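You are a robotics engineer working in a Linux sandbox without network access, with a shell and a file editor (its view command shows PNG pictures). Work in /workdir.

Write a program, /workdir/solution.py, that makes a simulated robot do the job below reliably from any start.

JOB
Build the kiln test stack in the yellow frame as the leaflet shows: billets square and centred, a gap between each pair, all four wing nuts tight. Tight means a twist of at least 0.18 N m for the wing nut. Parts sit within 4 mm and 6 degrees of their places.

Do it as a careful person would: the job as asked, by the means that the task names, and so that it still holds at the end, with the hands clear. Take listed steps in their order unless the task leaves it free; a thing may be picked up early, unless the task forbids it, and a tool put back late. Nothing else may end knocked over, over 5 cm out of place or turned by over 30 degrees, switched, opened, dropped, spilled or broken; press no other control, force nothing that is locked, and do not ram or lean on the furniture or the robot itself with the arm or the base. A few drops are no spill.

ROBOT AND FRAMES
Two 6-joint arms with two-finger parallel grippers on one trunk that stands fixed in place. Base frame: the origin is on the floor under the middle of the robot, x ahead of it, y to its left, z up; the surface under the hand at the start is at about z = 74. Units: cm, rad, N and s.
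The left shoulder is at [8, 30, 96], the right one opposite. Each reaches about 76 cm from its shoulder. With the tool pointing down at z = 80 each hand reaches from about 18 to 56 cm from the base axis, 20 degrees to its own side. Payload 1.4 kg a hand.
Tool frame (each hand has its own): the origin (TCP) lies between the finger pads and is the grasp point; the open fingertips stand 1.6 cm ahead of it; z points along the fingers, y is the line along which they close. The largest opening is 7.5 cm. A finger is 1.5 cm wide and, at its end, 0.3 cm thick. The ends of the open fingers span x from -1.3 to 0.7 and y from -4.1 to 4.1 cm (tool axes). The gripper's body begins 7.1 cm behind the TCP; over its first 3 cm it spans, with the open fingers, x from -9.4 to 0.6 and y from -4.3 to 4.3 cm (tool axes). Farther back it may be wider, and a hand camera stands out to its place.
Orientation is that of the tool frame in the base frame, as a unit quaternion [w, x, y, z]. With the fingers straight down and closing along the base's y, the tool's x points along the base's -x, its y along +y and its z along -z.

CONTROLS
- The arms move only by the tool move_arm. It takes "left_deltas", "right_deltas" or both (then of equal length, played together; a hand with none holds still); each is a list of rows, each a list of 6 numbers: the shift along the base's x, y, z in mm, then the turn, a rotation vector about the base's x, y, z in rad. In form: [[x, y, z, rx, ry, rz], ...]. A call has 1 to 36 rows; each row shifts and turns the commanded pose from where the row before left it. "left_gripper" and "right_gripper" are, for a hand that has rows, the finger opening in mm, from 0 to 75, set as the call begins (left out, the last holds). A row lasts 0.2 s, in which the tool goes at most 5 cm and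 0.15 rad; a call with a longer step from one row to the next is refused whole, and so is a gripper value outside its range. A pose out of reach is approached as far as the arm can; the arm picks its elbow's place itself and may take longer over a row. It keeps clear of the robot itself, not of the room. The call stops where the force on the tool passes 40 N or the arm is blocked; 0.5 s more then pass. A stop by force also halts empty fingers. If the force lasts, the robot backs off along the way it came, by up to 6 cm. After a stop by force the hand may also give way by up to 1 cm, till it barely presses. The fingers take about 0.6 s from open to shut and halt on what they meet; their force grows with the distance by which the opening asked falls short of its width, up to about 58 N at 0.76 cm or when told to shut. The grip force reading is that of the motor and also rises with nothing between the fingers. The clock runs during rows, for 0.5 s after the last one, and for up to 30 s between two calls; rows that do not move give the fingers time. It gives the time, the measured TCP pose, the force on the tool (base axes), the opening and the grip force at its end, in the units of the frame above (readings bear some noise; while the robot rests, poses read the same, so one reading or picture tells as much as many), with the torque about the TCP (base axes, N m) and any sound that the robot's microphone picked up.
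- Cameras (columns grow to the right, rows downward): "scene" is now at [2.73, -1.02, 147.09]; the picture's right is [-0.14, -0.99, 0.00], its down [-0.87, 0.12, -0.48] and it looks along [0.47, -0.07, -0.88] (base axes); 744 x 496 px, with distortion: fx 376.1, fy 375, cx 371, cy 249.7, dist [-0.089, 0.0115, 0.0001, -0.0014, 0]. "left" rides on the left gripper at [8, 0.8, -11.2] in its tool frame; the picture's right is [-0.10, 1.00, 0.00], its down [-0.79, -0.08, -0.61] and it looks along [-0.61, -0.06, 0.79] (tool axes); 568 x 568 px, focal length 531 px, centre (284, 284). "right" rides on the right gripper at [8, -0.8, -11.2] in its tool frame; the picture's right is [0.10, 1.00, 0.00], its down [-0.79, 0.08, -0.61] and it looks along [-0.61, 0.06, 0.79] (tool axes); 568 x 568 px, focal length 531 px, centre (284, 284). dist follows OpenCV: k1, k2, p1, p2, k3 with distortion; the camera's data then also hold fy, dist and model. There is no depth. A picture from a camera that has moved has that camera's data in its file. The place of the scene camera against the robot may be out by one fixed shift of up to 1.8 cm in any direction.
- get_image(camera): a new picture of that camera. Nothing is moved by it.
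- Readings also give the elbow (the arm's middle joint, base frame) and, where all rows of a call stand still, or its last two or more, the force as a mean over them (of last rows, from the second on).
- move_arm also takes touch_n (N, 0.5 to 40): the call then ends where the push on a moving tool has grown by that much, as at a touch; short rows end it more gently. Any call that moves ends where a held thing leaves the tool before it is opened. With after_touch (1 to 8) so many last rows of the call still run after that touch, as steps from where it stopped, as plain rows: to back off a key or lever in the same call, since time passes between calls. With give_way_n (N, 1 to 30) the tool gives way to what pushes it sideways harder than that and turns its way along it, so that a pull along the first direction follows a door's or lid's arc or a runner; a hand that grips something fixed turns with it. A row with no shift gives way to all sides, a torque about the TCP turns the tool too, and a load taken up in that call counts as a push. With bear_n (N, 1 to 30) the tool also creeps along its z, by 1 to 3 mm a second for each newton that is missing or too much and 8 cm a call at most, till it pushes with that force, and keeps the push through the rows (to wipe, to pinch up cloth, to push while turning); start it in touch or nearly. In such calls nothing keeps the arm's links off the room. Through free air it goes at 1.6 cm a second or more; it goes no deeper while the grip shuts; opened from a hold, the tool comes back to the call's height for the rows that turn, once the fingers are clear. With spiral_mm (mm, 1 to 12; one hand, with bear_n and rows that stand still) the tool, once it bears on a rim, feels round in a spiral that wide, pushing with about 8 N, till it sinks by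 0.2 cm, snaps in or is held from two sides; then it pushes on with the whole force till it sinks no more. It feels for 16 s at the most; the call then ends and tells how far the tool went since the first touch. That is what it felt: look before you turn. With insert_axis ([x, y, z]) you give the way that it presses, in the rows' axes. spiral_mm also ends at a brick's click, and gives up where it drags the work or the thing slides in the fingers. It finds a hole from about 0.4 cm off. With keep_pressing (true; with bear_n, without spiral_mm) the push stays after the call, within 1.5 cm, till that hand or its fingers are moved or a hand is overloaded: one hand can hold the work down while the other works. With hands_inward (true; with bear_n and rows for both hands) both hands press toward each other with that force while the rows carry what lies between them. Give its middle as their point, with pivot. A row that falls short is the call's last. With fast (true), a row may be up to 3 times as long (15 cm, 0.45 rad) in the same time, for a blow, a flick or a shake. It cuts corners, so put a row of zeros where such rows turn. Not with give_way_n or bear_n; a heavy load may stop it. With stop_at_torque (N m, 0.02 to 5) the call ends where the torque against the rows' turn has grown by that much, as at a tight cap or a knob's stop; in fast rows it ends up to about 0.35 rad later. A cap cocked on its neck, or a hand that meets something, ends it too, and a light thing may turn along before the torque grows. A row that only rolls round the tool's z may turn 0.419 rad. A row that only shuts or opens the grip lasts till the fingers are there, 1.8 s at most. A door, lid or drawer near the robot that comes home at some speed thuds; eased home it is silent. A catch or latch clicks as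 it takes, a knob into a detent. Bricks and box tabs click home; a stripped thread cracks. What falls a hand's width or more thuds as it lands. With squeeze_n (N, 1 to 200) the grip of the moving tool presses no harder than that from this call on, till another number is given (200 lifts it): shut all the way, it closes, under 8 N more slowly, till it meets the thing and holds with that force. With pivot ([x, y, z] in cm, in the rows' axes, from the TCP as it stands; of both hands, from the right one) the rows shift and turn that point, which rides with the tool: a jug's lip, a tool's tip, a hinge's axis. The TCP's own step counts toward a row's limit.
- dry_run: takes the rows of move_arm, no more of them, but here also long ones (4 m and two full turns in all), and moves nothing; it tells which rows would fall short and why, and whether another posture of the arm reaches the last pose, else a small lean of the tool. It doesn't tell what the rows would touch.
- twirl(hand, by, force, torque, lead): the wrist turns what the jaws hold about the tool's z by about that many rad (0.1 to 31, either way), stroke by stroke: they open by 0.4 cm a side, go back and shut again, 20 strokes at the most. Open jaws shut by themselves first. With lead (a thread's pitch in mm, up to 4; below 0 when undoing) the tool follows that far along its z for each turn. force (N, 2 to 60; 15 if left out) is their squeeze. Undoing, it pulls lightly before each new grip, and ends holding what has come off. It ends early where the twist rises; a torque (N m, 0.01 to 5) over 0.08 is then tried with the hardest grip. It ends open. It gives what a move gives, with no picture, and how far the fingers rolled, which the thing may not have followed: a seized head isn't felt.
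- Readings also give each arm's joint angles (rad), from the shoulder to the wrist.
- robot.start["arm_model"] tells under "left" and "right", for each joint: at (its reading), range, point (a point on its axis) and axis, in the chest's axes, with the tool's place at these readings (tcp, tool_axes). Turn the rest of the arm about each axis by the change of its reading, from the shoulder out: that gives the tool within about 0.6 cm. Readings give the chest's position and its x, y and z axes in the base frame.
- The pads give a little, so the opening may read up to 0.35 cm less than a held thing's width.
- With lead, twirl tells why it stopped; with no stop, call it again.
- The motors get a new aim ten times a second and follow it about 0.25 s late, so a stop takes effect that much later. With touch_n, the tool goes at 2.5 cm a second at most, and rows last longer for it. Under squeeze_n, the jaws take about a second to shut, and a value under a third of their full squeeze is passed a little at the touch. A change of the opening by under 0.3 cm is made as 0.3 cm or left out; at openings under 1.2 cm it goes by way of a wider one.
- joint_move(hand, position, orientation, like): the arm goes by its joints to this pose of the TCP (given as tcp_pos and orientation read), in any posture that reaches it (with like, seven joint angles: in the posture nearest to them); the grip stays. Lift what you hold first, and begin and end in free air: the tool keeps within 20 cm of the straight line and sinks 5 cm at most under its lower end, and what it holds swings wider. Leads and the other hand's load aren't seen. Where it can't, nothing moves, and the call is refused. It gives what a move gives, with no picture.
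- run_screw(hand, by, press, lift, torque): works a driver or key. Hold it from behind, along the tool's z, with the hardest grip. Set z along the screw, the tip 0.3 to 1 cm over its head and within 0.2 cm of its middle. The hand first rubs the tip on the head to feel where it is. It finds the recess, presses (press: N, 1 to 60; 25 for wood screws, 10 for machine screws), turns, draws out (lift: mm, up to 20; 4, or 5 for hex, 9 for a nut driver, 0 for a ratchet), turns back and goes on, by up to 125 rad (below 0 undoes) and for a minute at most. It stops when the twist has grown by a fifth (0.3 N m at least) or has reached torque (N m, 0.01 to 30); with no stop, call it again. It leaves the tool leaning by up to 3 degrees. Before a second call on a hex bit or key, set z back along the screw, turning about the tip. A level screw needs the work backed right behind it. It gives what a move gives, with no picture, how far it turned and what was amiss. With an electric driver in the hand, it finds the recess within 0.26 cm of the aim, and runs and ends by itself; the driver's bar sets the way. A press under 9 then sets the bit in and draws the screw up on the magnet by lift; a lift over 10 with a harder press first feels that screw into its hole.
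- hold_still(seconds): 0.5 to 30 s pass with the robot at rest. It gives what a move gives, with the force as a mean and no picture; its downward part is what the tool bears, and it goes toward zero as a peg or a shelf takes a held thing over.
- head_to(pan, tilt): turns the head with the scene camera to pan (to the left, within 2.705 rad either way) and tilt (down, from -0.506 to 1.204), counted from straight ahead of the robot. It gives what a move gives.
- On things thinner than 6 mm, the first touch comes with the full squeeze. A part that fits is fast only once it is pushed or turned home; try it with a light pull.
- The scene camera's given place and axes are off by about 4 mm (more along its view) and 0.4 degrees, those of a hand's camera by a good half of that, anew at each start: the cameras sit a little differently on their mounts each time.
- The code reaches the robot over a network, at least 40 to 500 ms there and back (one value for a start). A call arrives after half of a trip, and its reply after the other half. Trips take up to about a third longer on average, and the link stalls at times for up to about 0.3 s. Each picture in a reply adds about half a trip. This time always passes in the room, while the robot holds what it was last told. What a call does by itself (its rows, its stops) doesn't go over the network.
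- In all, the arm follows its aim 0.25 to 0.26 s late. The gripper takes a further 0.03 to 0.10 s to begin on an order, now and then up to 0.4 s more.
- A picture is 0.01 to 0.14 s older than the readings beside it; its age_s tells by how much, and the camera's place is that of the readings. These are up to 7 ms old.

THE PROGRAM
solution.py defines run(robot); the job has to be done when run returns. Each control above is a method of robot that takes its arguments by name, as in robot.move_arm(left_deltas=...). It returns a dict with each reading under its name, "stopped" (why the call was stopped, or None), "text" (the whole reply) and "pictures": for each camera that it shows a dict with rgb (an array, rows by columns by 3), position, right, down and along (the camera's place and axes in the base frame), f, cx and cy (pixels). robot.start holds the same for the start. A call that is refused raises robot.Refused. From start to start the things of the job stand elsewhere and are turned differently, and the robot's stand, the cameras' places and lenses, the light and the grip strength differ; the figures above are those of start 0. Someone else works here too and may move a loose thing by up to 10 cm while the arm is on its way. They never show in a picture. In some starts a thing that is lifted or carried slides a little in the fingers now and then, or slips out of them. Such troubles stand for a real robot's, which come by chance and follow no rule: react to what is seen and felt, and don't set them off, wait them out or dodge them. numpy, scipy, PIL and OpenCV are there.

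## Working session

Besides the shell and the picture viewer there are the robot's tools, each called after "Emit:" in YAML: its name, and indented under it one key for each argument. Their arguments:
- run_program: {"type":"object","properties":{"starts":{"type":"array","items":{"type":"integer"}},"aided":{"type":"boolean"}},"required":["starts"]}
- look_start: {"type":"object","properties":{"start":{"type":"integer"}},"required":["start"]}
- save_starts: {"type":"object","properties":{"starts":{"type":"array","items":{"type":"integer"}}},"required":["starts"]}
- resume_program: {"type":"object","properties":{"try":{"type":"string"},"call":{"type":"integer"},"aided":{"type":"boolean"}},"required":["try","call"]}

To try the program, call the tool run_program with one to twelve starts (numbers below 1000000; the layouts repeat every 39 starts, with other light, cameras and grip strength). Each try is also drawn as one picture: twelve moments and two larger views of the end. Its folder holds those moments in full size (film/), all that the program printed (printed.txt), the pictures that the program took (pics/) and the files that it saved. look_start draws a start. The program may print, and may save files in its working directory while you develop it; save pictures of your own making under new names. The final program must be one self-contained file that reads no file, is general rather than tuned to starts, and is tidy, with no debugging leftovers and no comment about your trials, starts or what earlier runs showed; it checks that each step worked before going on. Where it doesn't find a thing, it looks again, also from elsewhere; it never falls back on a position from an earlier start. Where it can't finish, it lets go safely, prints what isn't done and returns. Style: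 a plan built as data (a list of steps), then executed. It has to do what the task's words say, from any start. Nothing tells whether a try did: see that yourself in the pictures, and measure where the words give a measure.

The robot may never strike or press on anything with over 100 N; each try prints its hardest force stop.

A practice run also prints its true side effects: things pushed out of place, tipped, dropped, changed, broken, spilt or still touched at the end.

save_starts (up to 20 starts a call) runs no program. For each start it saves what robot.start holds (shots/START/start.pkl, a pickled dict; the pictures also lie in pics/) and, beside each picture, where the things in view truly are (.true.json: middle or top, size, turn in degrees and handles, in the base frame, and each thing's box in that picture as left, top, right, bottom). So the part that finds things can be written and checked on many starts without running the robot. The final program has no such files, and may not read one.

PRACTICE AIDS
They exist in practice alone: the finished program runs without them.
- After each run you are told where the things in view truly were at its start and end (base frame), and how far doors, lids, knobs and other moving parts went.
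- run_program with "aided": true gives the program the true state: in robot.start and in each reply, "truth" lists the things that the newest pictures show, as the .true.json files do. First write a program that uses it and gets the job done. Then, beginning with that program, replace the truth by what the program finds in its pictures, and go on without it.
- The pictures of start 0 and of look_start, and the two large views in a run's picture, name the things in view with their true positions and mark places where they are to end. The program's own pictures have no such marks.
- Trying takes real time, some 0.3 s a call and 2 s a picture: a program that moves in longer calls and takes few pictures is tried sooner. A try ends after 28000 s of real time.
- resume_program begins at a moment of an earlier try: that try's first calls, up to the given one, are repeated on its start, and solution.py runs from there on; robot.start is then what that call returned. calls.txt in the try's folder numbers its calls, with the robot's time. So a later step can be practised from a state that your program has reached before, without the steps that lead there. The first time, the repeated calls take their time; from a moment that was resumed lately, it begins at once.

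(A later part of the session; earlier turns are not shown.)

Emit:
run_program:
  starts: [235,236,243,244,245,246,247,248,249,250,251,252]

```text
start 235: the program ran to its end; ended at 2077 s after 964 calls; force stops 0; side effects: none; picture: runs/046_start235/film.png
truly, at the start (base frame, cm): red-ended billet middle [32.1, 3.4, 75.5], turned 1.0 degrees; red-ended billet middle [32.6, -40.5, 75.5], turned 0.0 degrees; drilled sticker middle [47.2, 13.5, 74.8], turned 4.0 degrees; drilled sticker middle [47.9, -45.7, 74.8], turned 2.0 degrees; green-ended billet middle [34.2, -31.6, 75.2], turned -4.0 degrees; green-ended billet middle [33.3, 20.3, 75.2], turned 9.0 degrees; drilled sticker middle [60.7, 16.8, 74.8], turned -12.0 degrees; drilled sticker middle [54.1, -46.1, 74.8], turned -8.0 degrees; blue-ended billet middle [33.8, 10.8, 74.9], turned -3.0 degrees; blue-ended billet middle [31.5, -50.4, 74.9], turned 0.0 degrees; clamp bar middle [53.2, -16.2, 74.9], turned -3.0 degrees; clamp bar middle [57.7, -15.0, 74.9], turned 0.0 degrees; wing nut middle [36.0, 34.1, 74.8], turned 56.0 degrees; wing nut middle [43.5, 28.6, 75.1], turned -9.0 degrees; wing nut middle [33.3, -59.4, 74.8], turned -13.0 degrees
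truly, at the end (base frame, cm): red-ended billet middle [34.2, -15.2, 78.1], turned 90.0 degrees; red-ended billet middle [41.6, -15.1, 78.1], turned 91.0 degrees; drilled sticker middle [38.1, -8.1, 84.4], turned 90.0 degrees; drilled sticker middle [38.1, -8.1, 80.4], turned 90.0 degrees; green-ended billet middle [41.7, -15.0, 82.4], turned 90.0 degrees; green-ended billet middle [34.4, -15.1, 82.4], turned -90.0 degrees; drilled sticker middle [38.0, -22.1, 84.3], turned 90.0 degrees; drilled sticker middle [37.9, -22.0, 80.4], turned 90.0 degrees; blue-ended billet middle [34.4, -15.0, 86.0], turned -91.0 degrees; blue-ended billet middle [41.8, -15.0, 86.1], turned 90.0 degrees; clamp bar middle [38.0, -22.1, 87.8], turned -90.0 degrees; clamp bar middle [38.1, -7.9, 87.9], turned -90.0 degrees; wing nut middle [46.2, -8.0, 89.9], turned -43.0 degrees; wing nut middle [29.8, -22.0, 89.8], turned -62.0 degrees; wing nut middle [29.8, -8.0, 89.8], turned -16.0 degrees; wing nut middle [46.2, -22.0, 89.9], turned 100.0 degrees
thread on a sticker: the sticker isn't where it was
set on a wing nut: no loose wing nut is in sight
done
cpu 93 s, mem 289 MB

start 236: the program ran to its end; ended at 2440 s after 1043 calls; force stops 0; side effects: none; picture: runs/046_start236/film.png
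truly, at the start (base frame, cm): red-ended billet middle [43.0, 26.5, 75.5], turned 4.0 degrees; red-ended billet middle [42.4, -17.0, 75.5], turned 4.0 degrees; drilled sticker middle [52.4, 44.1, 74.8], turned 7.0 degrees; drilled sticker middle [39.8, -42.0, 74.8], turned 105.0 degrees; green-ended billet middle [37.6, -6.7, 75.2], turned 4.0 degrees; green-ended billet middle [36.2, 45.6, 75.2], turned 2.0 degrees; drilled sticker middle [59.9, 39.9, 74.8], turned 5.0 degrees; drilled sticker middle [72.0, -21.5, 74.8], turned -33.0 degrees; blue-ended billet middle [37.3, 37.2, 74.9], turned 7.0 degrees; blue-ended billet middle [48.7, -25.7, 74.9], turned -7.0 degrees; clamp bar middle [58.0, 12.1, 74.9], turned -9.0 degrees; clamp bar middle [66.3, 11.6, 74.9], turned -178.0 degrees; wing nut middle [28.0, 55.3, 75.1], turned -5.0 degrees; wing nut middle [34.3, 55.9, 75.1], turned -25.0 degrees; wing nut middle [27.9, -26.2, 75.1], turned -23.0 degrees; wing nut middle [52.7, -33.4, 75.1], turned -5.0 degrees
truly, at the end (base frame, cm): red-ended billet middle [39.3, 10.1, 78.1], turned 90.0 degrees; drilled sticker middle [42.9, 17.0, 80.4], turned -90.0 degrees; drilled sticker middle [42.9, 3.1, 80.4], turned 90.0 degrees; green-ended billet middle [46.8, 10.1, 82.4], turned -90.0 degrees; green-ended billet middle [39.3, 10.2, 82.3], turned -90.0 degrees; drilled sticker middle [43.1, 16.9, 84.3], turned -90.0 degrees; drilled sticker middle [43.1, 3.1, 84.3], turned -90.0 degrees; blue-ended billet middle [39.3, 10.1, 86.0], turned -90.0 degrees; blue-ended billet middle [46.8, 10.0, 86.1], turned 90.0 degrees; clamp bar middle [43.0, 16.9, 87.8], turned 90.0 degrees; clamp bar middle [43.1, 2.9, 87.8], turned -90.0 degrees; wing nut middle [34.8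, 17.0, 89.8], turned -35.0 degrees; wing nut middle [51.2, 17.0, 89.9], turned -105.0 degrees; wing nut middle [34.8, 3.0, 89.8], turned 131.0 degrees; wing nut middle [51.2, 3.0, 89.9], turned -52.0 degrees
lay a green billet: the green isn't where it was
done
cpu 83 s, mem 304 MB

start 243: the program ran to its end; ended at 1994 s after 962 calls; force stops 0; side effects: none; picture: runs/046_start243/film.png
truly, at the start (base frame, cm): red-ended billet middle [32.4, 1.3, 75.5], turned 8.0 degrees; red-ended billet middle [33.5, -41.5, 75.5], turned -2.0 degrees; drilled sticker middle [49.6, 12.2, 74.8], turned -4.0 degrees; drilled sticker middle [47.8, -42.2, 74.8], turned 2.0 degrees; green-ended billet middle [32.8, -32.9, 75.2], turned 5.0 degrees; green-ended billet middle [33.9, 20.6, 75.2], turned -8.0 degrees; drilled sticker middle [65.4, 13.1, 74.8], turned -43.0 degrees; drilled sticker middle [52.6, -47.2, 74.8], turned -3.0 degrees; blue-ended billet middle [33.4, 10.5, 74.9], turned 5.0 degrees; blue-ended billet middle [32.8, -49.9, 74.9], turned -1.0 degrees; clamp bar middle [52.9, -11.2, 74.9], turned 4.0 degrees; clamp bar middle [60.9, -22.8, 74.9], turned -179.0 degrees; wing nut middle [33.9, 30.0, 75.1], turned 2.0 degrees; wing nut middle [48.9, 30.8, 75.1], turned -24.0 degrees; wing nut middle [23.7, -61.5, 74.8], turned 117.0 degrees; wing nut middle [32.6, -58.7, 74.8], turned -143.0 degrees
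truly, at the end (base frame, cm): red-ended billet middle [34.2, -15.0, 78.1], turned 90.0 degrees; red-ended billet middle [41.6, -15.2, 78.1], turned 90.0 degrees; drilled sticker middle [38.0, -8.0, 84.4], turned 90.0 degrees; drilled sticker middle [38.0, -8.1, 80.4], turned 90.0 degrees; green-ended billet middle [41.6, -15.1, 82.4], turned 90.0 degrees; green-ended billet middle [34.2, -15.0, 82.4], turned -90.0 degrees; drilled sticker middle [38.1, -22.1, 84.3], turned -90.0 degrees; drilled sticker middle [38.1, -22.0, 80.4], turned 90.0 degrees; blue-ended billet middle [34.3, -15.1, 86.0], turned 90.0 degrees; blue-ended billet middle [41.8, -15.1, 86.1], turned 90.0 degrees; clamp bar middle [38.0, -8.0, 87.9], turned -90.0 degrees; clamp bar middle [38.0, -22.1, 87.8], turned 90.0 degrees; wing nut middle [29.8, -8.0, 89.8], turned 71.0 degrees; wing nut middle [46.2, -8.0, 89.9], turned -109.0 degrees; wing nut middle [29.8, -22.0, 89.8], turned 128.0 degrees; wing nut middle [46.2, -22.0, 89.9], turned -80.0 degrees
done
cpu 79 s, mem 318 MB

start 244: the program ran to its end; ended at 2596 s after 1086 calls; force stops 0; side effects: none; picture: runs/046_start244/film.png
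truly, at the start (base frame, cm): red-ended billet middle [25.9, 12.1, 75.5], turned 2.0 degrees; red-ended billet middle [29.8, -32.2, 75.5], turned -3.0 degrees; drilled sticker middle [43.0, 22.0, 74.8], turned 1.0 degrees; drilled sticker middle [44.4, -27.2, 74.8], turned 173.0 degrees; green-ended billet middle [28.5, -22.3, 75.2], turned -167.0 degrees; green-ended billet middle [27.4, 30.3, 75.2], turned -4.0 degrees; drilled sticker middle [49.9, 31.8, 74.8], turned 163.0 degrees; drilled sticker middle [53.9, -22.3, 74.8], turned -175.0 degrees; blue-ended billet middle [30.1, 22.2, 74.9], turned 3.0 degrees; blue-ended billet middle [28.5, -40.8, 74.9], turned 5.0 degrees; clamp bar middle [46.9, -5.4, 74.9], turned 2.0 degrees; clamp bar middle [54.3, 1.4, 74.9], turned -9.0 degrees; wing nut middle [25.4, 38.1, 75.1], turned 9.0 degrees; wing nut middle [26.3, 42.1, 75.1], turned -6.0 degrees; wing nut middle [37.3, -49.6, 74.8], turned 60.0 degrees
truly, at the end (base frame, cm): red-ended billet middle [29.3, -5.2, 78.1], turned -90.0 degrees; red-ended billet middle [36.6, -5.2, 78.1], turned 90.0 degrees; drilled sticker middle [33.1, -12.1, 84.3], turned 90.0 degrees; drilled sticker middle [33.1, 2.1, 80.4], turned 90.0 degrees; green-ended billet middle [36.7, -5.0, 82.4], turned -90.0 degrees; green-ended billet middle [29.2, -5.0, 82.4], turned -90.0 degrees; drilled sticker middle [33.0, 1.9, 84.4], turned 90.0 degrees; drilled sticker middle [33.1, -12.1, 80.4], turned 90.0 degrees; blue-ended billet middle [36.8, -5.1, 86.1], turned -90.0 degrees; blue-ended billet middle [29.4, -5.2, 86.0], turned 90.0 degrees; clamp bar middle [33.0, 1.9, 87.8], turned 90.0 degrees; clamp bar middle [33.1, -12.0, 87.8], turned -90.0 degrees; wing nut middle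 [41.2, 2.0, 89.9], turned -127.0 degrees; wing nut middle [24.8, 2.0, 89.8], turned 12.0 degrees; wing nut middle [24.8, -12.0, 89.8], turned 157.0 degrees; wing nut middle [41.2, -12.0, 89.9], turned 119.0 degrees
thread on a sticker: the sticker isn't where it was
done
cpu 93 s, mem 307 MB

start 245: the program ran to its end; ended at 2716 s after 1208 calls; force stops 0; side effects: none; picture: runs/046_start245/film.png
truly, at the start (base frame, cm): red-ended billet middle [36.8, 17.6, 75.5], turned 1.0 degrees; red-ended billet middle [35.1, -24.8, 75.5], turned -7.0 degrees; drilled sticker middle [54.6, 30.2, 74.8], turned 16.0 degrees; drilled sticker middle [52.2, -31.0, 74.8], turned 0.0 degrees; green-ended billet middle [38.8, -16.3, 75.2], turned -2.0 degrees; green-ended billet middle [38.3, 34.3, 75.2], turned -2.0 degrees; drilled sticker middle [63.5, 22.3, 74.8], turned -176.0 degrees; drilled sticker middle [61.1, -28.2, 74.8], turned -6.0 degrees; blue-ended billet middle [37.4, 26.4, 74.9], turned 5.0 degrees; blue-ended billet middle [36.3, -34.3, 74.9], turned 2.0 degrees; clamp bar middle [57.1, -3.7, 74.9], turned 0.0 degrees; clamp bar middle [62.2, -2.6, 74.9], turned -3.0 degrees; wing nut middle [33.5, 42.7, 75.1], turned -1.0 degrees; wing nut middle [49.6, 46.4, 75.1], turned 5.0 degrees; wing nut middle [38.9, -40.8, 75.1], turned 26.0 degrees
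truly, at the end (base frame, cm): red-ended billet middle [39.3, 0.0, 78.1], turned -90.0 degrees; drilled sticker middle [43.1, 7.0, 80.4], turned 90.0 degrees; drilled sticker middle [43.0, -7.0, 80.4], turned -91.0 degrees; green-ended billet middle [39.4, -0.1, 82.3], turned 90.0 degrees; green-ended billet middle [46.8, 0.2, 82.4], turned -90.0 degrees; drilled sticker middle [43.1, -7.1, 84.3], turned 90.0 degrees; drilled sticker middle [42.9, 7.0, 84.3], turned -90.0 degrees; blue-ended billet middle [46.8, 0.0, 86.0], turned -90.0 degrees; blue-ended billet middle [39.5, 0.0, 86.0], turned 90.0 degrees; clamp bar middle [43.0, -7.0, 87.8], turned -90.0 degrees; clamp bar middle [42.9, 6.9, 87.8], turned 90.0 degrees; wing nut middle [51.2, 7.0, 89.8], turned 166.0 degrees; wing nut middle [34.8, -7.0, 89.8], turned 10.0 degrees; wing nut middle [34.8, 7.0, 89.8], turned -79.0 degrees; wing nut middle [51.2, -7.0, 89.9], turned -64.0 degrees
thread on a sticker: the sticker isn't where it was
thread on a sticker: the fingers missed the bar
thread on a sticker: the fallen bar can't be taken as it lies
thread on a bar: the fingers missed the bar
thread on a bar: the fingers missed the bar
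thread on a bar: the bar isn't where it was
thread on a bar: the bar isn't where it was
set on a wing nut: no loose wing nut is in sight
done
cpu 274 s, mem 361 MB

start 246: the program ran to its end; ended at 2123 s after 1055 calls; force stops 0; side effects: none; picture: runs/046_start246/film.png
truly, at the start (base frame, cm): red-ended billet middle [43.4, 12.4, 75.5], turned 1.0 degrees; red-ended billet middle [43.6, -31.4, 75.5], turned 9.0 degrees; drilled sticker middle [57.7, 32.0, 74.8], turned -1.0 degrees; drilled sticker middle [58.3, -36.9, 74.8], turned 7.0 degrees; green-ended billet middle [44.3, -21.8, 75.2], turned 2.0 degrees; green-ended billet middle [44.1, 30.7, 75.2], turned -7.0 degrees; drilled sticker middle [77.7, 27.6, 74.8], turned 32.0 degrees; drilled sticker middle [67.4, -26.1, 74.8], turned 3.0 degrees; blue-ended billet middle [41.1, 20.7, 74.9], turned -3.0 degrees; blue-ended billet middle [40.3, -40.7, 74.9], turned 2.0 degrees; clamp bar middle [61.7, 3.6, 74.9], turned 4.0 degrees; clamp bar middle [67.3, 2.4, 74.9], turned 3.0 degrees; wing nut middle [40.4, 37.3, 75.1], turned -3.0 degrees; wing nut middle [42.1, 42.2, 75.1], turned 11.0 degrees; wing nut middle [46.9, -52.7, 74.8], turned -112.0 degrees; wing nut middle [38.2, -49.7, 75.1], turned 29.0 degrees
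truly, at the end (base frame, cm): red-ended billet middle [44.4, -5.0, 78.1], turned -89.0 degrees; drilled sticker middle [47.9, 1.9, 80.4], turned -90.0 degrees; drilled sticker middle [48.1, -12.1, 80.4], turned 90.0 degrees; green-ended billet middle [51.7, -5.1, 82.4], turned 90.0 degrees; green-ended billet middle [44.3, -5.0, 82.3], turned -90.0 degrees; drilled sticker middle [48.1, -12.1, 84.3], turned 90.0 degrees; drilled sticker middle [47.9, 2.0, 84.3], turned -90.0 degrees; blue-ended billet middle [44.4, -5.0, 86.0], turned -90.0 degrees; blue-ended billet middle [51.8, -5.0, 86.0], turned 90.0 degrees; clamp bar middle [48.0, 1.9, 87.8], turned 90.0 degrees; clamp bar middle [48.0, -12.1, 87.8], turned 90.0 degrees; wing nut middle [56.2, 2.0, 89.9], turned -146.0 degrees; wing nut middle [39.8, 2.0, 89.8], turned -31.0 degrees; wing nut middle [56.2, -12.0, 89.9], turned 111.0 degrees; wing nut middle [39.8, -12.0, 89.8], turned -68.0 degrees
done
cpu 83 s, mem 298 MB

start 247: the program ran to its end; ended at 2100 s after 965 calls; force stops 0; side effects: none; picture: runs/046_start247/film.png
truly, at the start (base frame, cm): red-ended billet middle [34.4, 7.1, 75.5], turned 7.0 degrees; red-ended billet middle [34.9, -36.4, 75.5], turned 3.0 degrees; drilled sticker middle [45.8, 22.6, 74.8], turned 4.0 degrees; drilled sticker middle [60.1, -35.0, 74.8], turned -4.0 degrees; green-ended billet middle [31.1, -27.2, 75.2], turned 3.0 degrees; green-ended billet middle [32.0, 24.0, 75.2], turned -4.0 degrees; drilled sticker middle [56.2, 22.5, 74.8], turned -37.0 degrees; drilled sticker middle [53.6, -30.6, 74.8], turned -11.0 degrees; blue-ended billet middle [29.6, 16.3, 74.9], turned 2.0 degrees; blue-ended billet middle [33.5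, -45.0, 74.9], turned 2.0 degrees; clamp bar middle [52.2, -8.3, 74.9], turned 6.0 degrees; clamp bar middle [59.3, -9.3, 74.9], turned -2.0 degrees; wing nut middle [27.7, 36.9, 74.8], turned 44.0 degrees; wing nut middle [33.6, 31.3, 74.8], turned -156.0 degrees; wing nut middle [34.1, -56.3, 74.8], turned -179.0 degrees; wing nut middle [41.6, -52.7, 74.8], turned -112.0 degrees
truly, at the end (base frame, cm): red-ended billet middle [34.3, -9.9, 78.1], turned -90.0 degrees; red-ended billet middle [41.6, -10.0, 78.1], turned 90.0 degrees; drilled sticker middle [38.1, -3.1, 80.4], turned 90.0 degrees; drilled sticker middle [38.0, -17.1, 84.3], turned 90.0 degrees; green-ended billet middle [41.6, -10.1, 82.4], turned 90.0 degrees; green-ended billet middle [34.4, -9.9, 82.4], turned -90.0 degrees; drilled sticker middle [38.1, -3.1, 84.4], turned -90.0 degrees; drilled sticker middle [38.1, -17.0, 80.4], turned -90.0 degrees; blue-ended billet middle [34.3, -10.1, 86.0], turned -90.0 degrees; blue-ended billet middle [41.8, -10.0, 86.1], turned 90.0 degrees; clamp bar middle [38.1, -3.1, 87.8], turned -90.0 degrees; clamp bar middle [38.0, -17.1, 87.8], turned -90.0 degrees; wing nut middle [29.8, -3.0, 89.8], turned -169.0 degrees; wing nut middle [46.2, -3.0, 89.9], turned -55.0 degrees; wing nut middle [29.8, -17.0, 89.8], turned 131.0 degrees; wing nut middle [46.2, -17.0, 89.9], turned 108.0 degrees
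set on a wing nut: the fingers missed the nut
done
cpu 81 s, mem 282 MB

start 248: the program ran to its end; ended at 2683 s after 1133 calls; force stops 0; side effects: none; picture: runs/046_start248/film.png
truly, at the start (base frame, cm): red-ended billet middle [36.9, 8.5, 75.5], turned 1.0 degrees; red-ended billet middle [38.8, -36.3, 75.5], turned 4.0 degrees; drilled sticker middle [55.9, 17.5, 74.8], turned 3.0 degrees; drilled sticker middle [54.3, -41.7, 74.8], turned 14.0 degrees; green-ended billet middle [37.1, -27.4, 75.2], turned -9.0 degrees; green-ended billet middle [35.4, 25.1, 75.2], turned -8.0 degrees; drilled sticker middle [69.1, 27.3, 74.8], turned -27.0 degrees; drilled sticker middle [62.4, -39.5, 74.8], turned 9.0 degrees; blue-ended billet middle [35.3, 16.5, 74.9], turned 2.0 degrees; blue-ended billet middle [36.8, -46.4, 74.9], turned -3.0 degrees; clamp bar middle [56.7, -9.3, 74.9], turned 2.0 degrees; clamp bar middle [61.6, -9.2, 74.9], turned 179.0 degrees; wing nut middle [41.2, 39.2, 74.8], turned -95.0 degrees; wing nut middle [48.4, 34.4, 75.1], turned 17.0 degrees; wing nut middle [50.5, -58.1, 74.8], turned -61.0 degrees; wing nut middle [33.0, -54.6, 75.1], turned -20.0 degrees
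truly, at the end (base frame, cm): red-ended billet middle [39.3, -9.9, 78.1], turned -90.0 degrees; red-ended billet middle [46.7, -10.1, 78.1], turned 91.0 degrees; drilled sticker middle [43.1, -17.1, 80.4], turned 90.0 degrees; drilled sticker middle [43.1, -3.0, 80.4], turned 90.0 degrees; green-ended billet middle [46.8, -10.2, 82.4], turned 90.0 degrees; green-ended billet middle [39.3, -10.0, 82.3], turned -90.0 degrees; drilled sticker middle [43.0, -17.0, 84.3], turned -90.0 degrees; drilled sticker middle [42.9, -3.1, 84.3], turned 90.0 degrees; blue-ended billet middle [39.4, -9.9, 86.0], turned -90.0 degrees; blue-ended billet middle [46.8, -10.0, 86.0], turned 90.0 degrees; clamp bar middle [42.9, -3.1, 87.8], turned -90.0 degrees; clamp bar middle [43.0, -17.1, 87.8], turned 90.0 degrees; wing nut middle [34.8, -3.0, 89.8], turned -64.0 degrees; wing nut middle [51.2, -3.0, 89.8], turned -37.0 degrees; wing nut middle [51.2, -17.0, 89.9], turned 107.0 degrees; wing nut middle [34.8, -17.0, 89.8], turned -61.0 degrees
done
cpu 91 s, mem 299 MB

start 249: the program ran to its end; ended at 3464 s after 1380 calls; force stops 0; side effects: none; picture: runs/046_start249/film.png
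truly, at the start (base frame, cm): red-ended billet middle [40.5, 2.7, 75.5], turned 4.0 degrees; red-ended billet middle [40.1, -42.4, 75.5], turned -1.0 degrees; drilled sticker middle [58.2, 14.0, 74.8], turned -7.0 degrees; drilled sticker middle [58.0, -41.0, 74.8], turned -1.0 degrees; green-ended billet middle [42.7, -34.0, 75.2], turned -4.0 degrees; green-ended billet middle [41.5, 20.3, 75.2], turned 10.0 degrees; drilled sticker middle [67.0, 13.4, 74.8], turned 5.0 degrees; drilled sticker middle [65.5, -36.7, 74.8], turned -167.0 degrees; blue-ended billet middle [43.7, 11.3, 74.9], turned 2.0 degrees; blue-ended billet middle [40.6, -50.1, 74.9], turned 1.0 degrees; clamp bar middle [64.6, -11.2, 74.9], turned 166.0 degrees; clamp bar middle [77.9, 16.3, 74.9], turned 163.0 degrees; wing nut middle [41.3, 31.1, 74.8], turned 169.0 degrees; wing nut middle [54.4, 28.7, 75.1], turned -33.0 degrees; wing nut middle [40.8, -58.9, 74.8], turned -171.0 degrees; wing nut middle [53.8, -51.3, 74.8], turned 92.0 degrees
truly, at the end (base frame, cm): red-ended billet middle [44.2, -15.2, 78.1], turned 90.0 degrees; red-ended billet middle [51.5, -15.2, 78.1], turned 89.0 degrees; drilled sticker middle [48.1, -21.9, 84.4], turned -90.0 degrees; drilled sticker middle [48.0, -8.1, 80.4], turned 90.0 degrees; green-ended billet middle [51.7, -14.9, 82.4], turned 90.0 degrees; green-ended billet middle [44.2, -14.8, 82.4], turned 90.0 degrees; drilled sticker middle [47.9, -8.0, 84.4], turned 90.0 degrees; drilled sticker middle [48.1, -21.9, 80.4], turned -90.0 degrees; blue-ended billet middle [44.4, -14.9, 86.1], turned -90.0 degrees; blue-ended billet middle [51.6, -15.0, 86.1], turned 90.0 degrees; clamp bar middle [47.9, -21.9, 87.9], turned -90.0 degrees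; clamp bar middle [48.0, -8.0, 87.9], turned 90.0 degrees; wing nut middle [39.8, -8.0, 89.8], turned -50.0 degrees; wing nut middle [56.2, -8.0, 89.9], turned 112.0 degrees; wing nut middle [39.8, -22.0, 89.9], turned -75.0 degrees; wing nut middle [56.2, -22.0, 89.9], turned 81.0 degrees
thread on a sticker: the sticker can't be brought to its place
thread on a bar: no loose bar is in sight
thread on a bar: no loose bar is in sight
thread on a bar: no loose bar is in sight
thread on a bar: no loose bar is in sight
set on a wing nut: the fingers missed the nut
done
cpu 263 s, mem 383 MB

start 250: the program ran to its end; ended at 2148 s after 1001 calls; force stops 0; side effects: none; picture: runs/046_start250/film.png
truly, at the start (base frame, cm): red-ended billet middle [38.3, 3.6, 75.5], turned 2.0 degrees; red-ended billet middle [31.2, -40.9, 75.5], turned -178.0 degrees; drilled sticker middle [62.5, 20.2, 74.8], turned -10.0 degrees; drilled sticker middle [66.6, -49.3, 74.8], turned -156.0 degrees; green-ended billet middle [33.3, -32.0, 75.2], turned -7.0 degrees; green-ended billet middle [33.9, 19.0, 75.2], turned 2.0 degrees; drilled sticker middle [53.7, 26.5, 74.8], turned 5.0 degrees; drilled sticker middle [51.3, -50.5, 74.8], turned 173.0 degrees; blue-ended billet middle [33.5, 11.5, 74.9], turned -2.0 degrees; blue-ended billet middle [34.5, -50.3, 74.9], turned -3.0 degrees; clamp bar middle [53.6, -12.6, 74.9], turned -2.0 degrees; clamp bar middle [57.7, -15.0, 74.9], turned 0.0 degrees; wing nut middle [22.8, 29.8, 75.1], turned -31.0 degrees; wing nut middle [39.0, 28.2, 74.8], turned 19.0 degrees; wing nut middle [26.1, -62.9, 74.8], turned -65.0 degrees; wing nut middle [32.3, -59.6, 74.8], turned 66.0 degrees
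truly, at the end (base frame, cm): red-ended billet middle [41.7, -14.8, 78.1], turned -90.0 degrees; red-ended billet middle [34.4, -14.9, 78.1], turned -90.0 degrees; drilled sticker middle [38.0, -8.1, 84.4], turned 90.0 degrees; drilled sticker middle [38.0, -22.0, 84.4], turned -90.0 degrees; green-ended billet middle [41.5, -15.1, 82.4], turned 90.0 degrees; green-ended billet middle [34.4, -15.0, 82.4], turned -90.0 degrees; drilled sticker middle [38.1, -22.1, 80.4], turned -90.0 degrees; drilled sticker middle [38.0, -8.0, 80.4], turned -90.0 degrees; blue-ended billet middle [34.3, -15.1, 86.0], turned -90.0 degrees; blue-ended billet middle [41.7, -15.0, 86.1], turned 90.0 degrees; clamp bar middle [37.9, -22.0, 87.9], turned -90.0 degrees; clamp bar middle [37.9, -8.1, 87.8], turned -90.0 degrees; wing nut middle [29.8, -8.0, 89.8], turned -51.0 degrees; wing nut middle [46.2, -8.0, 89.9], turned -18.0 degrees; wing nut middle [29.8, -22.0, 89.8], turned -86.0 degrees; wing nut middle [46.2, -22.0, 89.9], turned -61.0 degrees
set on a wing nut: the arm was stopped on its way
set on a wing nut: the arm was stopped on its way
set on a wing nut: the arm was stopped on its way
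done
cpu 91 s, mem 301 MB

start 251: the program ran to its end; ended at 1966 s after 882 calls; force stops 0; side effects: none; picture: runs/046_start251/film.png
truly, at the start (base frame, cm): red-ended billet middle [26.9, 2.2, 75.5], turned 3.0 degrees; red-ended billet middle [28.5, -41.5, 75.5], turned -2.0 degrees; drilled sticker middle [45.4, 15.2, 74.8], turned -10.0 degrees; drilled sticker middle [45.2, -43.0, 74.8], turned 0.0 degrees; green-ended billet middle [28.7, -32.6, 75.2], turned -7.0 degrees; green-ended billet middle [28.5, 20.0, 75.2], turned -1.0 degrees; drilled sticker middle [53.8, 15.6, 74.8], turned 1.0 degrees; drilled sticker middle [58.7, -47.8, 74.8], turned 39.0 degrees; blue-ended billet middle [27.7, 11.4, 74.9], turned -6.0 degrees; blue-ended billet middle [26.8, -49.6, 74.9], turned 1.0 degrees; clamp bar middle [46.4, -15.0, 74.9], turned 1.0 degrees; clamp bar middle [53.1, -19.6, 74.9], turned -4.0 degrees; wing nut middle [28.8, 30.2, 74.8], turned -54.0 degrees; wing nut middle [35.0, 32.6, 75.1], turned 13.0 degrees; wing nut middle [31.4, -62.3, 75.1], turned -8.0 degrees; wing nut middle [28.3, -57.9, 74.8], turned -163.0 degrees
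truly, at the end (base frame, cm): red-ended billet middle [36.7, -15.1, 78.1], turned -91.0 degrees; red-ended billet middle [29.2, -15.1, 78.1], turned 90.0 degrees; drilled sticker middle [33.1, -22.1, 84.4], turned -90.0 degrees; drilled sticker middle [33.1, -22.0, 80.4], turned 91.0 degrees; green-ended billet middle [29.3, -15.0, 82.4], turned 90.0 degrees; green-ended billet middle [36.8, -15.0, 82.4], turned 90.0 degrees; drilled sticker middle [33.0, -8.1, 84.3], turned 90.0 degrees; drilled sticker middle [33.1, -8.0, 80.4], turned 90.0 degrees; blue-ended billet middle [29.2, -15.1, 86.0], turned -90.0 degrees; blue-ended billet middle [36.7, -15.1, 86.1], turned 90.0 degrees; clamp bar middle [33.1, -22.0, 87.9], turned -90.0 degrees; clamp bar middle [33.0, -8.1, 87.8], turned -90.0 degrees; wing nut middle [24.8, -8.0, 89.8], turned -129.0 degrees; wing nut middle [41.2, -8.0, 89.9], turned 42.0 degrees; wing nut middle [24.8, -22.0, 89.8], turned 7.0 degrees; wing nut middle [41.2, -22.0, 89.9], turned 8.0 degrees
set on a wing nut: the nut slipped out of the fingers
done
cpu 85 s, mem 286 MB

start 252: the program ran to its end; ended at 2276 s after 1080 calls; force stops 0; side effects: none; picture: runs/046_start252/film.png
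truly, at the start (base frame, cm): red-ended billet middle [32.7, 17.9, 75.5], turned 1.0 degrees; red-ended billet middle [34.7, -26.4, 75.5], turned -2.0 degrees; drilled sticker middle [47.8, 24.8, 74.8], turned -2.0 degrees; drilled sticker middle [49.0, -30.0, 74.8], turned -5.0 degrees; green-ended billet middle [34.8, -16.3, 75.2], turned 1.0 degrees; green-ended billet middle [31.8, 35.1, 75.2], turned 1.0 degrees; drilled sticker middle [58.0, 48.8, 74.8], turned 147.0 degrees; drilled sticker middle [63.3, -30.9, 74.8], turned 164.0 degrees; blue-ended billet middle [31.7, 25.5, 74.9], turned -2.0 degrees; blue-ended billet middle [30.1, -36.3, 74.9], turned -5.0 degrees; clamp bar middle [54.5, -4.2, 74.9], turned 1.0 degrees; clamp bar middle [55.6, 25.1, 74.9], turned 160.0 degrees; wing nut middle [23.7, 44.8, 74.8], turned -115.0 degrees; wing nut middle [47.2, 44.8, 75.1], turned -39.0 degrees; wing nut middle [23.8, -45.5, 75.1], turned 5.0 degrees; wing nut middle [45.1, -45.3, 75.1], turned 6.0 degrees
truly, at the end (base frame, cm): red-ended billet middle [34.2, -0.1, 78.1], turned -89.0 degrees; red-ended billet middle [41.7, 0.2, 78.1], turned 90.0 degrees; drilled sticker middle [38.1, 7.0, 80.4], turned -90.0 degrees; drilled sticker middle [38.1, 6.9, 84.4], turned -90.0 degrees; green-ended billet middle [41.8, -0.2, 82.4], turned 90.0 degrees; green-ended billet middle [34.4, 0.0, 82.4], turned -90.0 degrees; drilled sticker middle [38.0, -7.0, 80.4], turned 90.0 degrees; drilled sticker middle [38.1, -7.1, 84.3], turned 90.0 degrees; blue-ended billet middle [34.3, 0.0, 86.0], turned -90.0 degrees; blue-ended billet middle [41.9, -0.1, 86.1], turned 90.0 degrees; clamp bar middle [37.9, -7.1, 87.8], turned -90.0 degrees; clamp bar middle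 [38.0, 6.9, 87.9], turned 90.0 degrees; wing nut middle [29.8, 7.0, 89.8], turned -97.0 degrees; wing nut middle [46.2, 7.0, 89.9], turned -93.0 degrees; wing nut middle [29.8, -7.0, 89.8], turned -28.0 degrees; wing nut middle [46.2, -7.0, 89.9], turned 119.0 degrees
done
cpu 85 s, mem 289 MB
```

```bash
cd /workdir; ls; cat dev/mk.sh; wc -l src/*.py; cat dev/main_run.py; cat dev/nt.sh
```

```text
dev
pics
runs
shots
solution.py
src
src_bak1
src_bak2
src_bak3
src_bak4
src_bak5
src_bak6
src_bak7
start0
#!/bin/bash
cat /workdir/src/*.py > /workdir/dev/kiln.py
   130 src/a_geometry.py
   196 src/b_shapes.py
   277 src/c_vision.py
   300 src/d_finding.py
   358 src/e_arm.py
    88 src/f_room.py
   251 src/g_scene.py
   338 src/h_parts.py
   180 src/i_nearer.py
   264 src/j_nuts.py
   162 src/k_turning.py
   179 src/z_plan.py
  2723 total
import os
for k in ('OMP_NUM_THREADS','OPENBLAS_NUM_THREADS','MKL_NUM_THREADS'): os.environ[k]='1'
import sys; sys.path.insert(0,'/workdir/dev')
import kiln as K, runner as R
def run(robot):
    R.full(robot)
#!/bin/bash
# nt.sh RUN from to
awk -v a=$2 -v b=$3 '$1>=a && $1<=b' /workdir/runs/$1*/notes.txt | grep -v -E "^[0-9]+ (candidate|scene|settle|fit|turned|on rod) " | cut -c1-${4:-170}
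```

```bash
cd /workdir; cat src/z_plan.py src/a_geometry.py
```

```text
# ---------------------------------------------------------------- after a setback

def put_back(room, arm):
    """Lays the held part down where it was taken from."""
    part = arm.held
    if room.frame.distance(part.T[:3, 3]) < 8:
        arm.line(raised(arm.tool(), max(0.5, TABLE + ROD_TOP + 3 - part.T[2, 3])))
    room.travel(arm, arm.solve(raised(arm.taken_at, HOVER - 1))[0])
    arm.line(raised(arm.taken_at, 0.1), 0.8)
    let_go(arm, part.T, HOVER)


def free_hands(room):
    """Empties the hands and draws them up from whatever they touch."""
    for arm in room.arms:
        part = arm.held
        if part and arm.opening < 0.3:
            room.forget(part)
            arm.held = part = None
        if part:
            arm.hold(part)
            put_back(room, arm)
        elif not arm.is_parked():
            arm.relax()
            if arm.opening > 0.1:
                arm.set_fingers(arm.opening + 1.0)
            arm.line(raised(arm.tool(), 4))


def look_at(room, place, distance, choice):
    """Takes a hand's camera to one of the vantages of a place. Gives the arm, or None if none gets there."""
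    options = vantages(room, place, distance)
    if options:
        arm, q = options[(room.setbacks - 1 + choice) % len(options)]
        room.go(arm, q, 7.5)
        return arm


def examine(room, part, views):
    """Finds out how a part lies that has turned up somewhere new, adding views from close by to the given ones."""
    for choice in range(2):
        arm = look_at(room, part.T[:3, 3], 33, choice)
        if not arm or not part.fallen and room.find_again(arm, part, 0.88):
            return
        views = [*views, room.look(arm)]
        support, found = locate(part, views, room.things(part))
        note("examined", part.kind, support, found.fallen, is_on_edge(found), found.T[:3, 3], np.degrees(tip_of(found.T)), view=views[-1], things=[found])
        if support > (0.87, 0.74)[choice]:
            room.parts[room.parts.index(part)] = found
            return
    if part.fallen:
        room.forget(part)
    elif not room.find_again(arm, part, 0.55):
        room.parts.remove(part)


def search_frame(room):
    """Looks for a wing nut that has dropped on the stack or on the frame's plate, and makes sure from close by."""
    top, plate = BAR_TOP - HEIGHT["bar"], TABLE + PLATE[2]
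    for x, levels in ((0, (top, BAR_TOP)), (-ROD_X, (plate,)), (ROD_X, (plate,))):
        place = carry(room.frame.T, (x, 0, levels[0] - TABLE))
        arm = look_at(room, place, 27, 0)
        view = arm and room.look(arm)
        for level in levels if arm else ():
            nut = spot_nut(view, place, 11, room.things(), level)
            closer = nut and look_at(room, hub_of(nut), 21, 1)
            nut = closer and spot_nut(room.look(closer), hub_of(nut), 1.5, room.things(), level, 0.75)
            if nut:
                return room.parts.append(nut)


def look_around(room):
    """Finds the loose parts anew, with a hand's camera where the head's doesn't show them."""
    before = [part for part in room.parts if not part.fallen]
    nut_lost = room.missing("nut") and len(room.landmarks()) > 2
    views = room.survey()
    if nut_lost and (room.setbacks > 1 or any(room.frame.distance(place) < 10 for place in room.last_seen)):
        search_frame(room)
    behind = [carry(room.frame.T, (18, y, 0)) for y in (0, 14, -14)]
    for part in [part for part in room.parts if part.kind != "nut"]:
        if not any(old.kind == part.kind and norm(old.T[:3, 3] - part.T[:3, 3]) < 1.0 for old in before):
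            examine(room, part, views)
    for place in room.last_seen + behind:
        arm = any(map(room.missing, COUNTS)) and look_at(room, np.r_[place[:2], TABLE], 34, 0)
        if arm:
            view = room.look(arm)
            for part in room.search(view, [flat_guesses, fallen_guesses], place, 22, 0.68):
                examine(room, part, [view, *views])
            spots = TablePlan(view, room.things(), room.table).spots()
            room.parts += room.nuts_at([(score / 3, spot) for score, spot in spots if norm((spot - place)[:2]) < 18])
            note("searched", [kind for kind in COUNTS if room.missing(kind)], view=view, things=room.parts)


def recover(room):
    """Gets back to where a step can begin: hands empty, parts flat on the table, the top billets true."""
    free_hands(room)
    look_around(room)
    for _ in range(4):
        fallen = [part for part in room.parts if part.fallen]
        if fallen:
            part = max(fallen, key=lambda part: part.T[2, 3])
            lay_flat(room, part)
            if part not in room.parts:
                look_around(room)
    height = max((part.T[2, 3] for part in room.parts if part.placed), default=0)
    if room.top_billets and height < room.top_billets[1][2, 3] + 0.5:
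        true_up(room, *room.top_billets)


# ---------------------------------------------------------------- the plan

BILLET_X = 3.7
CREEP = {"red": 0.0, "green": 0.04, "blue": 0.1}    # tightening draws the billets this far toward the bar that is clamped first
ATTEMPTS = 10
SETBACKS = Trouble, ValueError, IndexError      # the last two where a picture leaves nothing to reckon with


def get_ready(room, kind):
    room.survey()
    for arm in room.arms:
        room.calibrate(arm)


def clear_hands(room, kind):
    for arm in room.arms:
        room.park(arm)


def make_plan():
    """The leaflet's steps: what each is, its action, the kind of part, and places in the frame's own axes."""
    plan, level = [("find the parts", get_ready, None, [])], RAIL[2]
    for kind in ("red", "sticker", "green", "sticker", "blue", "bar"):
        z = level + HEIGHT[kind] / 2
        level += HEIGHT[kind]
        if kind in ("sticker", "bar"):
            plan += [("thread on a " + kind, stack_part, kind, [flat(0, side * ROD_Y, z)]) for side in (1, -1)]
        else:
            places = [flat(side * BILLET_X, CREEP[kind], z, np.pi / 2) for side in (1, -1)]
            plan += [("lay a %s billet" % kind, stack_part, kind, [place]) for place in places]
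            plan += [("true up the %s billets" % kind, true_up, kind, places)]
    rods = [flat(x * ROD_X, y * ROD_Y, ROD_TOP) for y in (1, -1) for x in (1, -1)]
    for rod in rods:
        plan += [("set on a wing nut", bring_nut, "nut", [rod]), ("run down a wing nut", run_down, "nut", [rod])]
    plan += [("tighten a wing nut", tighten, "nut", [rod]) for rod in rods[::-1]]
    return plan + [("clear the hands", clear_hands, None, [])]


def carry_out(room, name, action, kind, places):
    """Does one step of the plan, with new attempts after setbacks. Tells whether it is done."""
    for room.setbacks in range(ATTEMPTS):
        try:
            if room.setbacks:
                recover(room)
            action(room, kind, *[room.frame.T @ place for place in places])
            return True
        except (*SETBACKS, room.robot.Refused) as trouble:
            print("%s: %s" % (name, trouble))
            note("TROUBLE", name, trouble)
            isinstance(trouble, Trouble) or __import__("traceback").print_exc(-3, __import__("sys").stdout)  # DEV
    return False


def give_up(room, steps):
    for _ in range(3):
        try:
            free_hands(room)
            clear_hands(room, None)
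            break
        except (*SETBACKS, room.robot.Refused) as trouble:
            print("letting go:", trouble)
    print("Not done: %s, and the %d steps after it." % (steps[0][0], len(steps) - 1))


def run(robot):
    room, plan = Room(robot), make_plan()
    for index, step in enumerate(plan):
        if not carry_out(room, *step):
            return give_up(room, plan[index:])
    print("The stack is built and its four wing nuts are tight.")
"""Builds the kiln test stack: billets, stickers, clamp bars and wing nuts.

Lengths are in cm and angles in rad. A pose is a 4 x 4 matrix in the base frame.
"""
import functools
import itertools

import cv2
import numpy as np
from scipy.spatial import ConvexHull
from scipy.spatial.transform import Rotation


def note(*values, **more):  # DEV
    pass  # DEV


class Trouble(Exception):
    """A step went wrong in a way that another attempt may mend."""


def check(condition, complaint):
    if not condition:
        raise Trouble(complaint)


# ---------------------------------------------------------------- poses

X, Y, Z = np.eye(3)
DOWN = np.diag([-1.0, 1.0, -1.0])


def turn(vector):
    return cv2.Rodrigues(np.asarray(vector, float))[0]


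def turn_vector(R):
    return Rotation.from_matrix(R).as_rotvec()


def pose(p=(0, 0, 0), R=None):
    T = np.eye(4)
    T[:3, 3] = p
    if R is not None:
        T[:3, :3] = R
    return T


def flat(x, y, z, yaw=0.0):
    return pose((x, y, z), turn(Z * yaw))


def inverse(T):
    return pose(-T[:3, :3].T @ T[:3, 3], T[:3, :3].T)


def carry(T, points):
    return np.asarray(points, float) @ T[:3, :3].T + T[:3, 3]


def lowest_of(T, points):
    return carry(T, points)[:, 2].min()


def nudged(T, twist):
    """T shifted by twist[:3] and turned about its own origin by twist[3:]."""
    return pose(T[:3, 3] + twist[:3], turn(twist[3:]) @ T[:3, :3])


def shifted(T, shift):
    return pose(T[:3, 3] + shift, T[:3, :3])


def raised(T, height):
    return shifted(T, Z * height)


def spun(T, line):
    """T turned about its own z till its x lies as nearly as may be along a line."""
    x, y, _ = T[:3, :3].T @ line
    return T @ flat(0, 0, 0, wrapped(np.arctan2(y, x), np.pi))


def twist_between(start, end):
    return np.r_[end[:3, 3] - start[:3, 3], turn_vector(end[:3, :3] @ start[:3, :3].T)]


def yaw_of(T):
    return np.arctan2(T[1, 0], T[0, 0])


def tip_of(T):
    """How far a thing is tipped about its own x."""
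    return np.arctan2(T[2, 1], T[2, 2])


def facing_of(tool):
    """The way that a hand faces: square to the line along which its fingers close."""
    return np.arctan2(-tool[0, 1], tool[1, 1])


def wrapped(angle, period=2 * np.pi):
    return (angle + period / 2) % period - period / 2


def norm(vector):
    return float(np.linalg.norm(vector))


def unit(vectors):
    return vectors / np.maximum(np.linalg.norm(vectors, axis=-1, keepdims=True), 1e-9)


def heading(angles):
    return np.stack([np.cos(angles), np.sin(angles), np.zeros_like(angles)], -1)


def circle(count):
    return heading(np.arange(count) * 2 * np.pi / count)


def cross_matrix(v):
    return np.array([[0, -v[2], v[1]], [v[2], 0, -v[0]], [-v[1], v[0], 0]])


def spread(shift, angle):
    """Covariance of a twist from its standard deviations."""
    return np.diag(np.r_[np.broadcast_to(shift, 3), np.broadcast_to(angle, 3)] ** 2.0)
```

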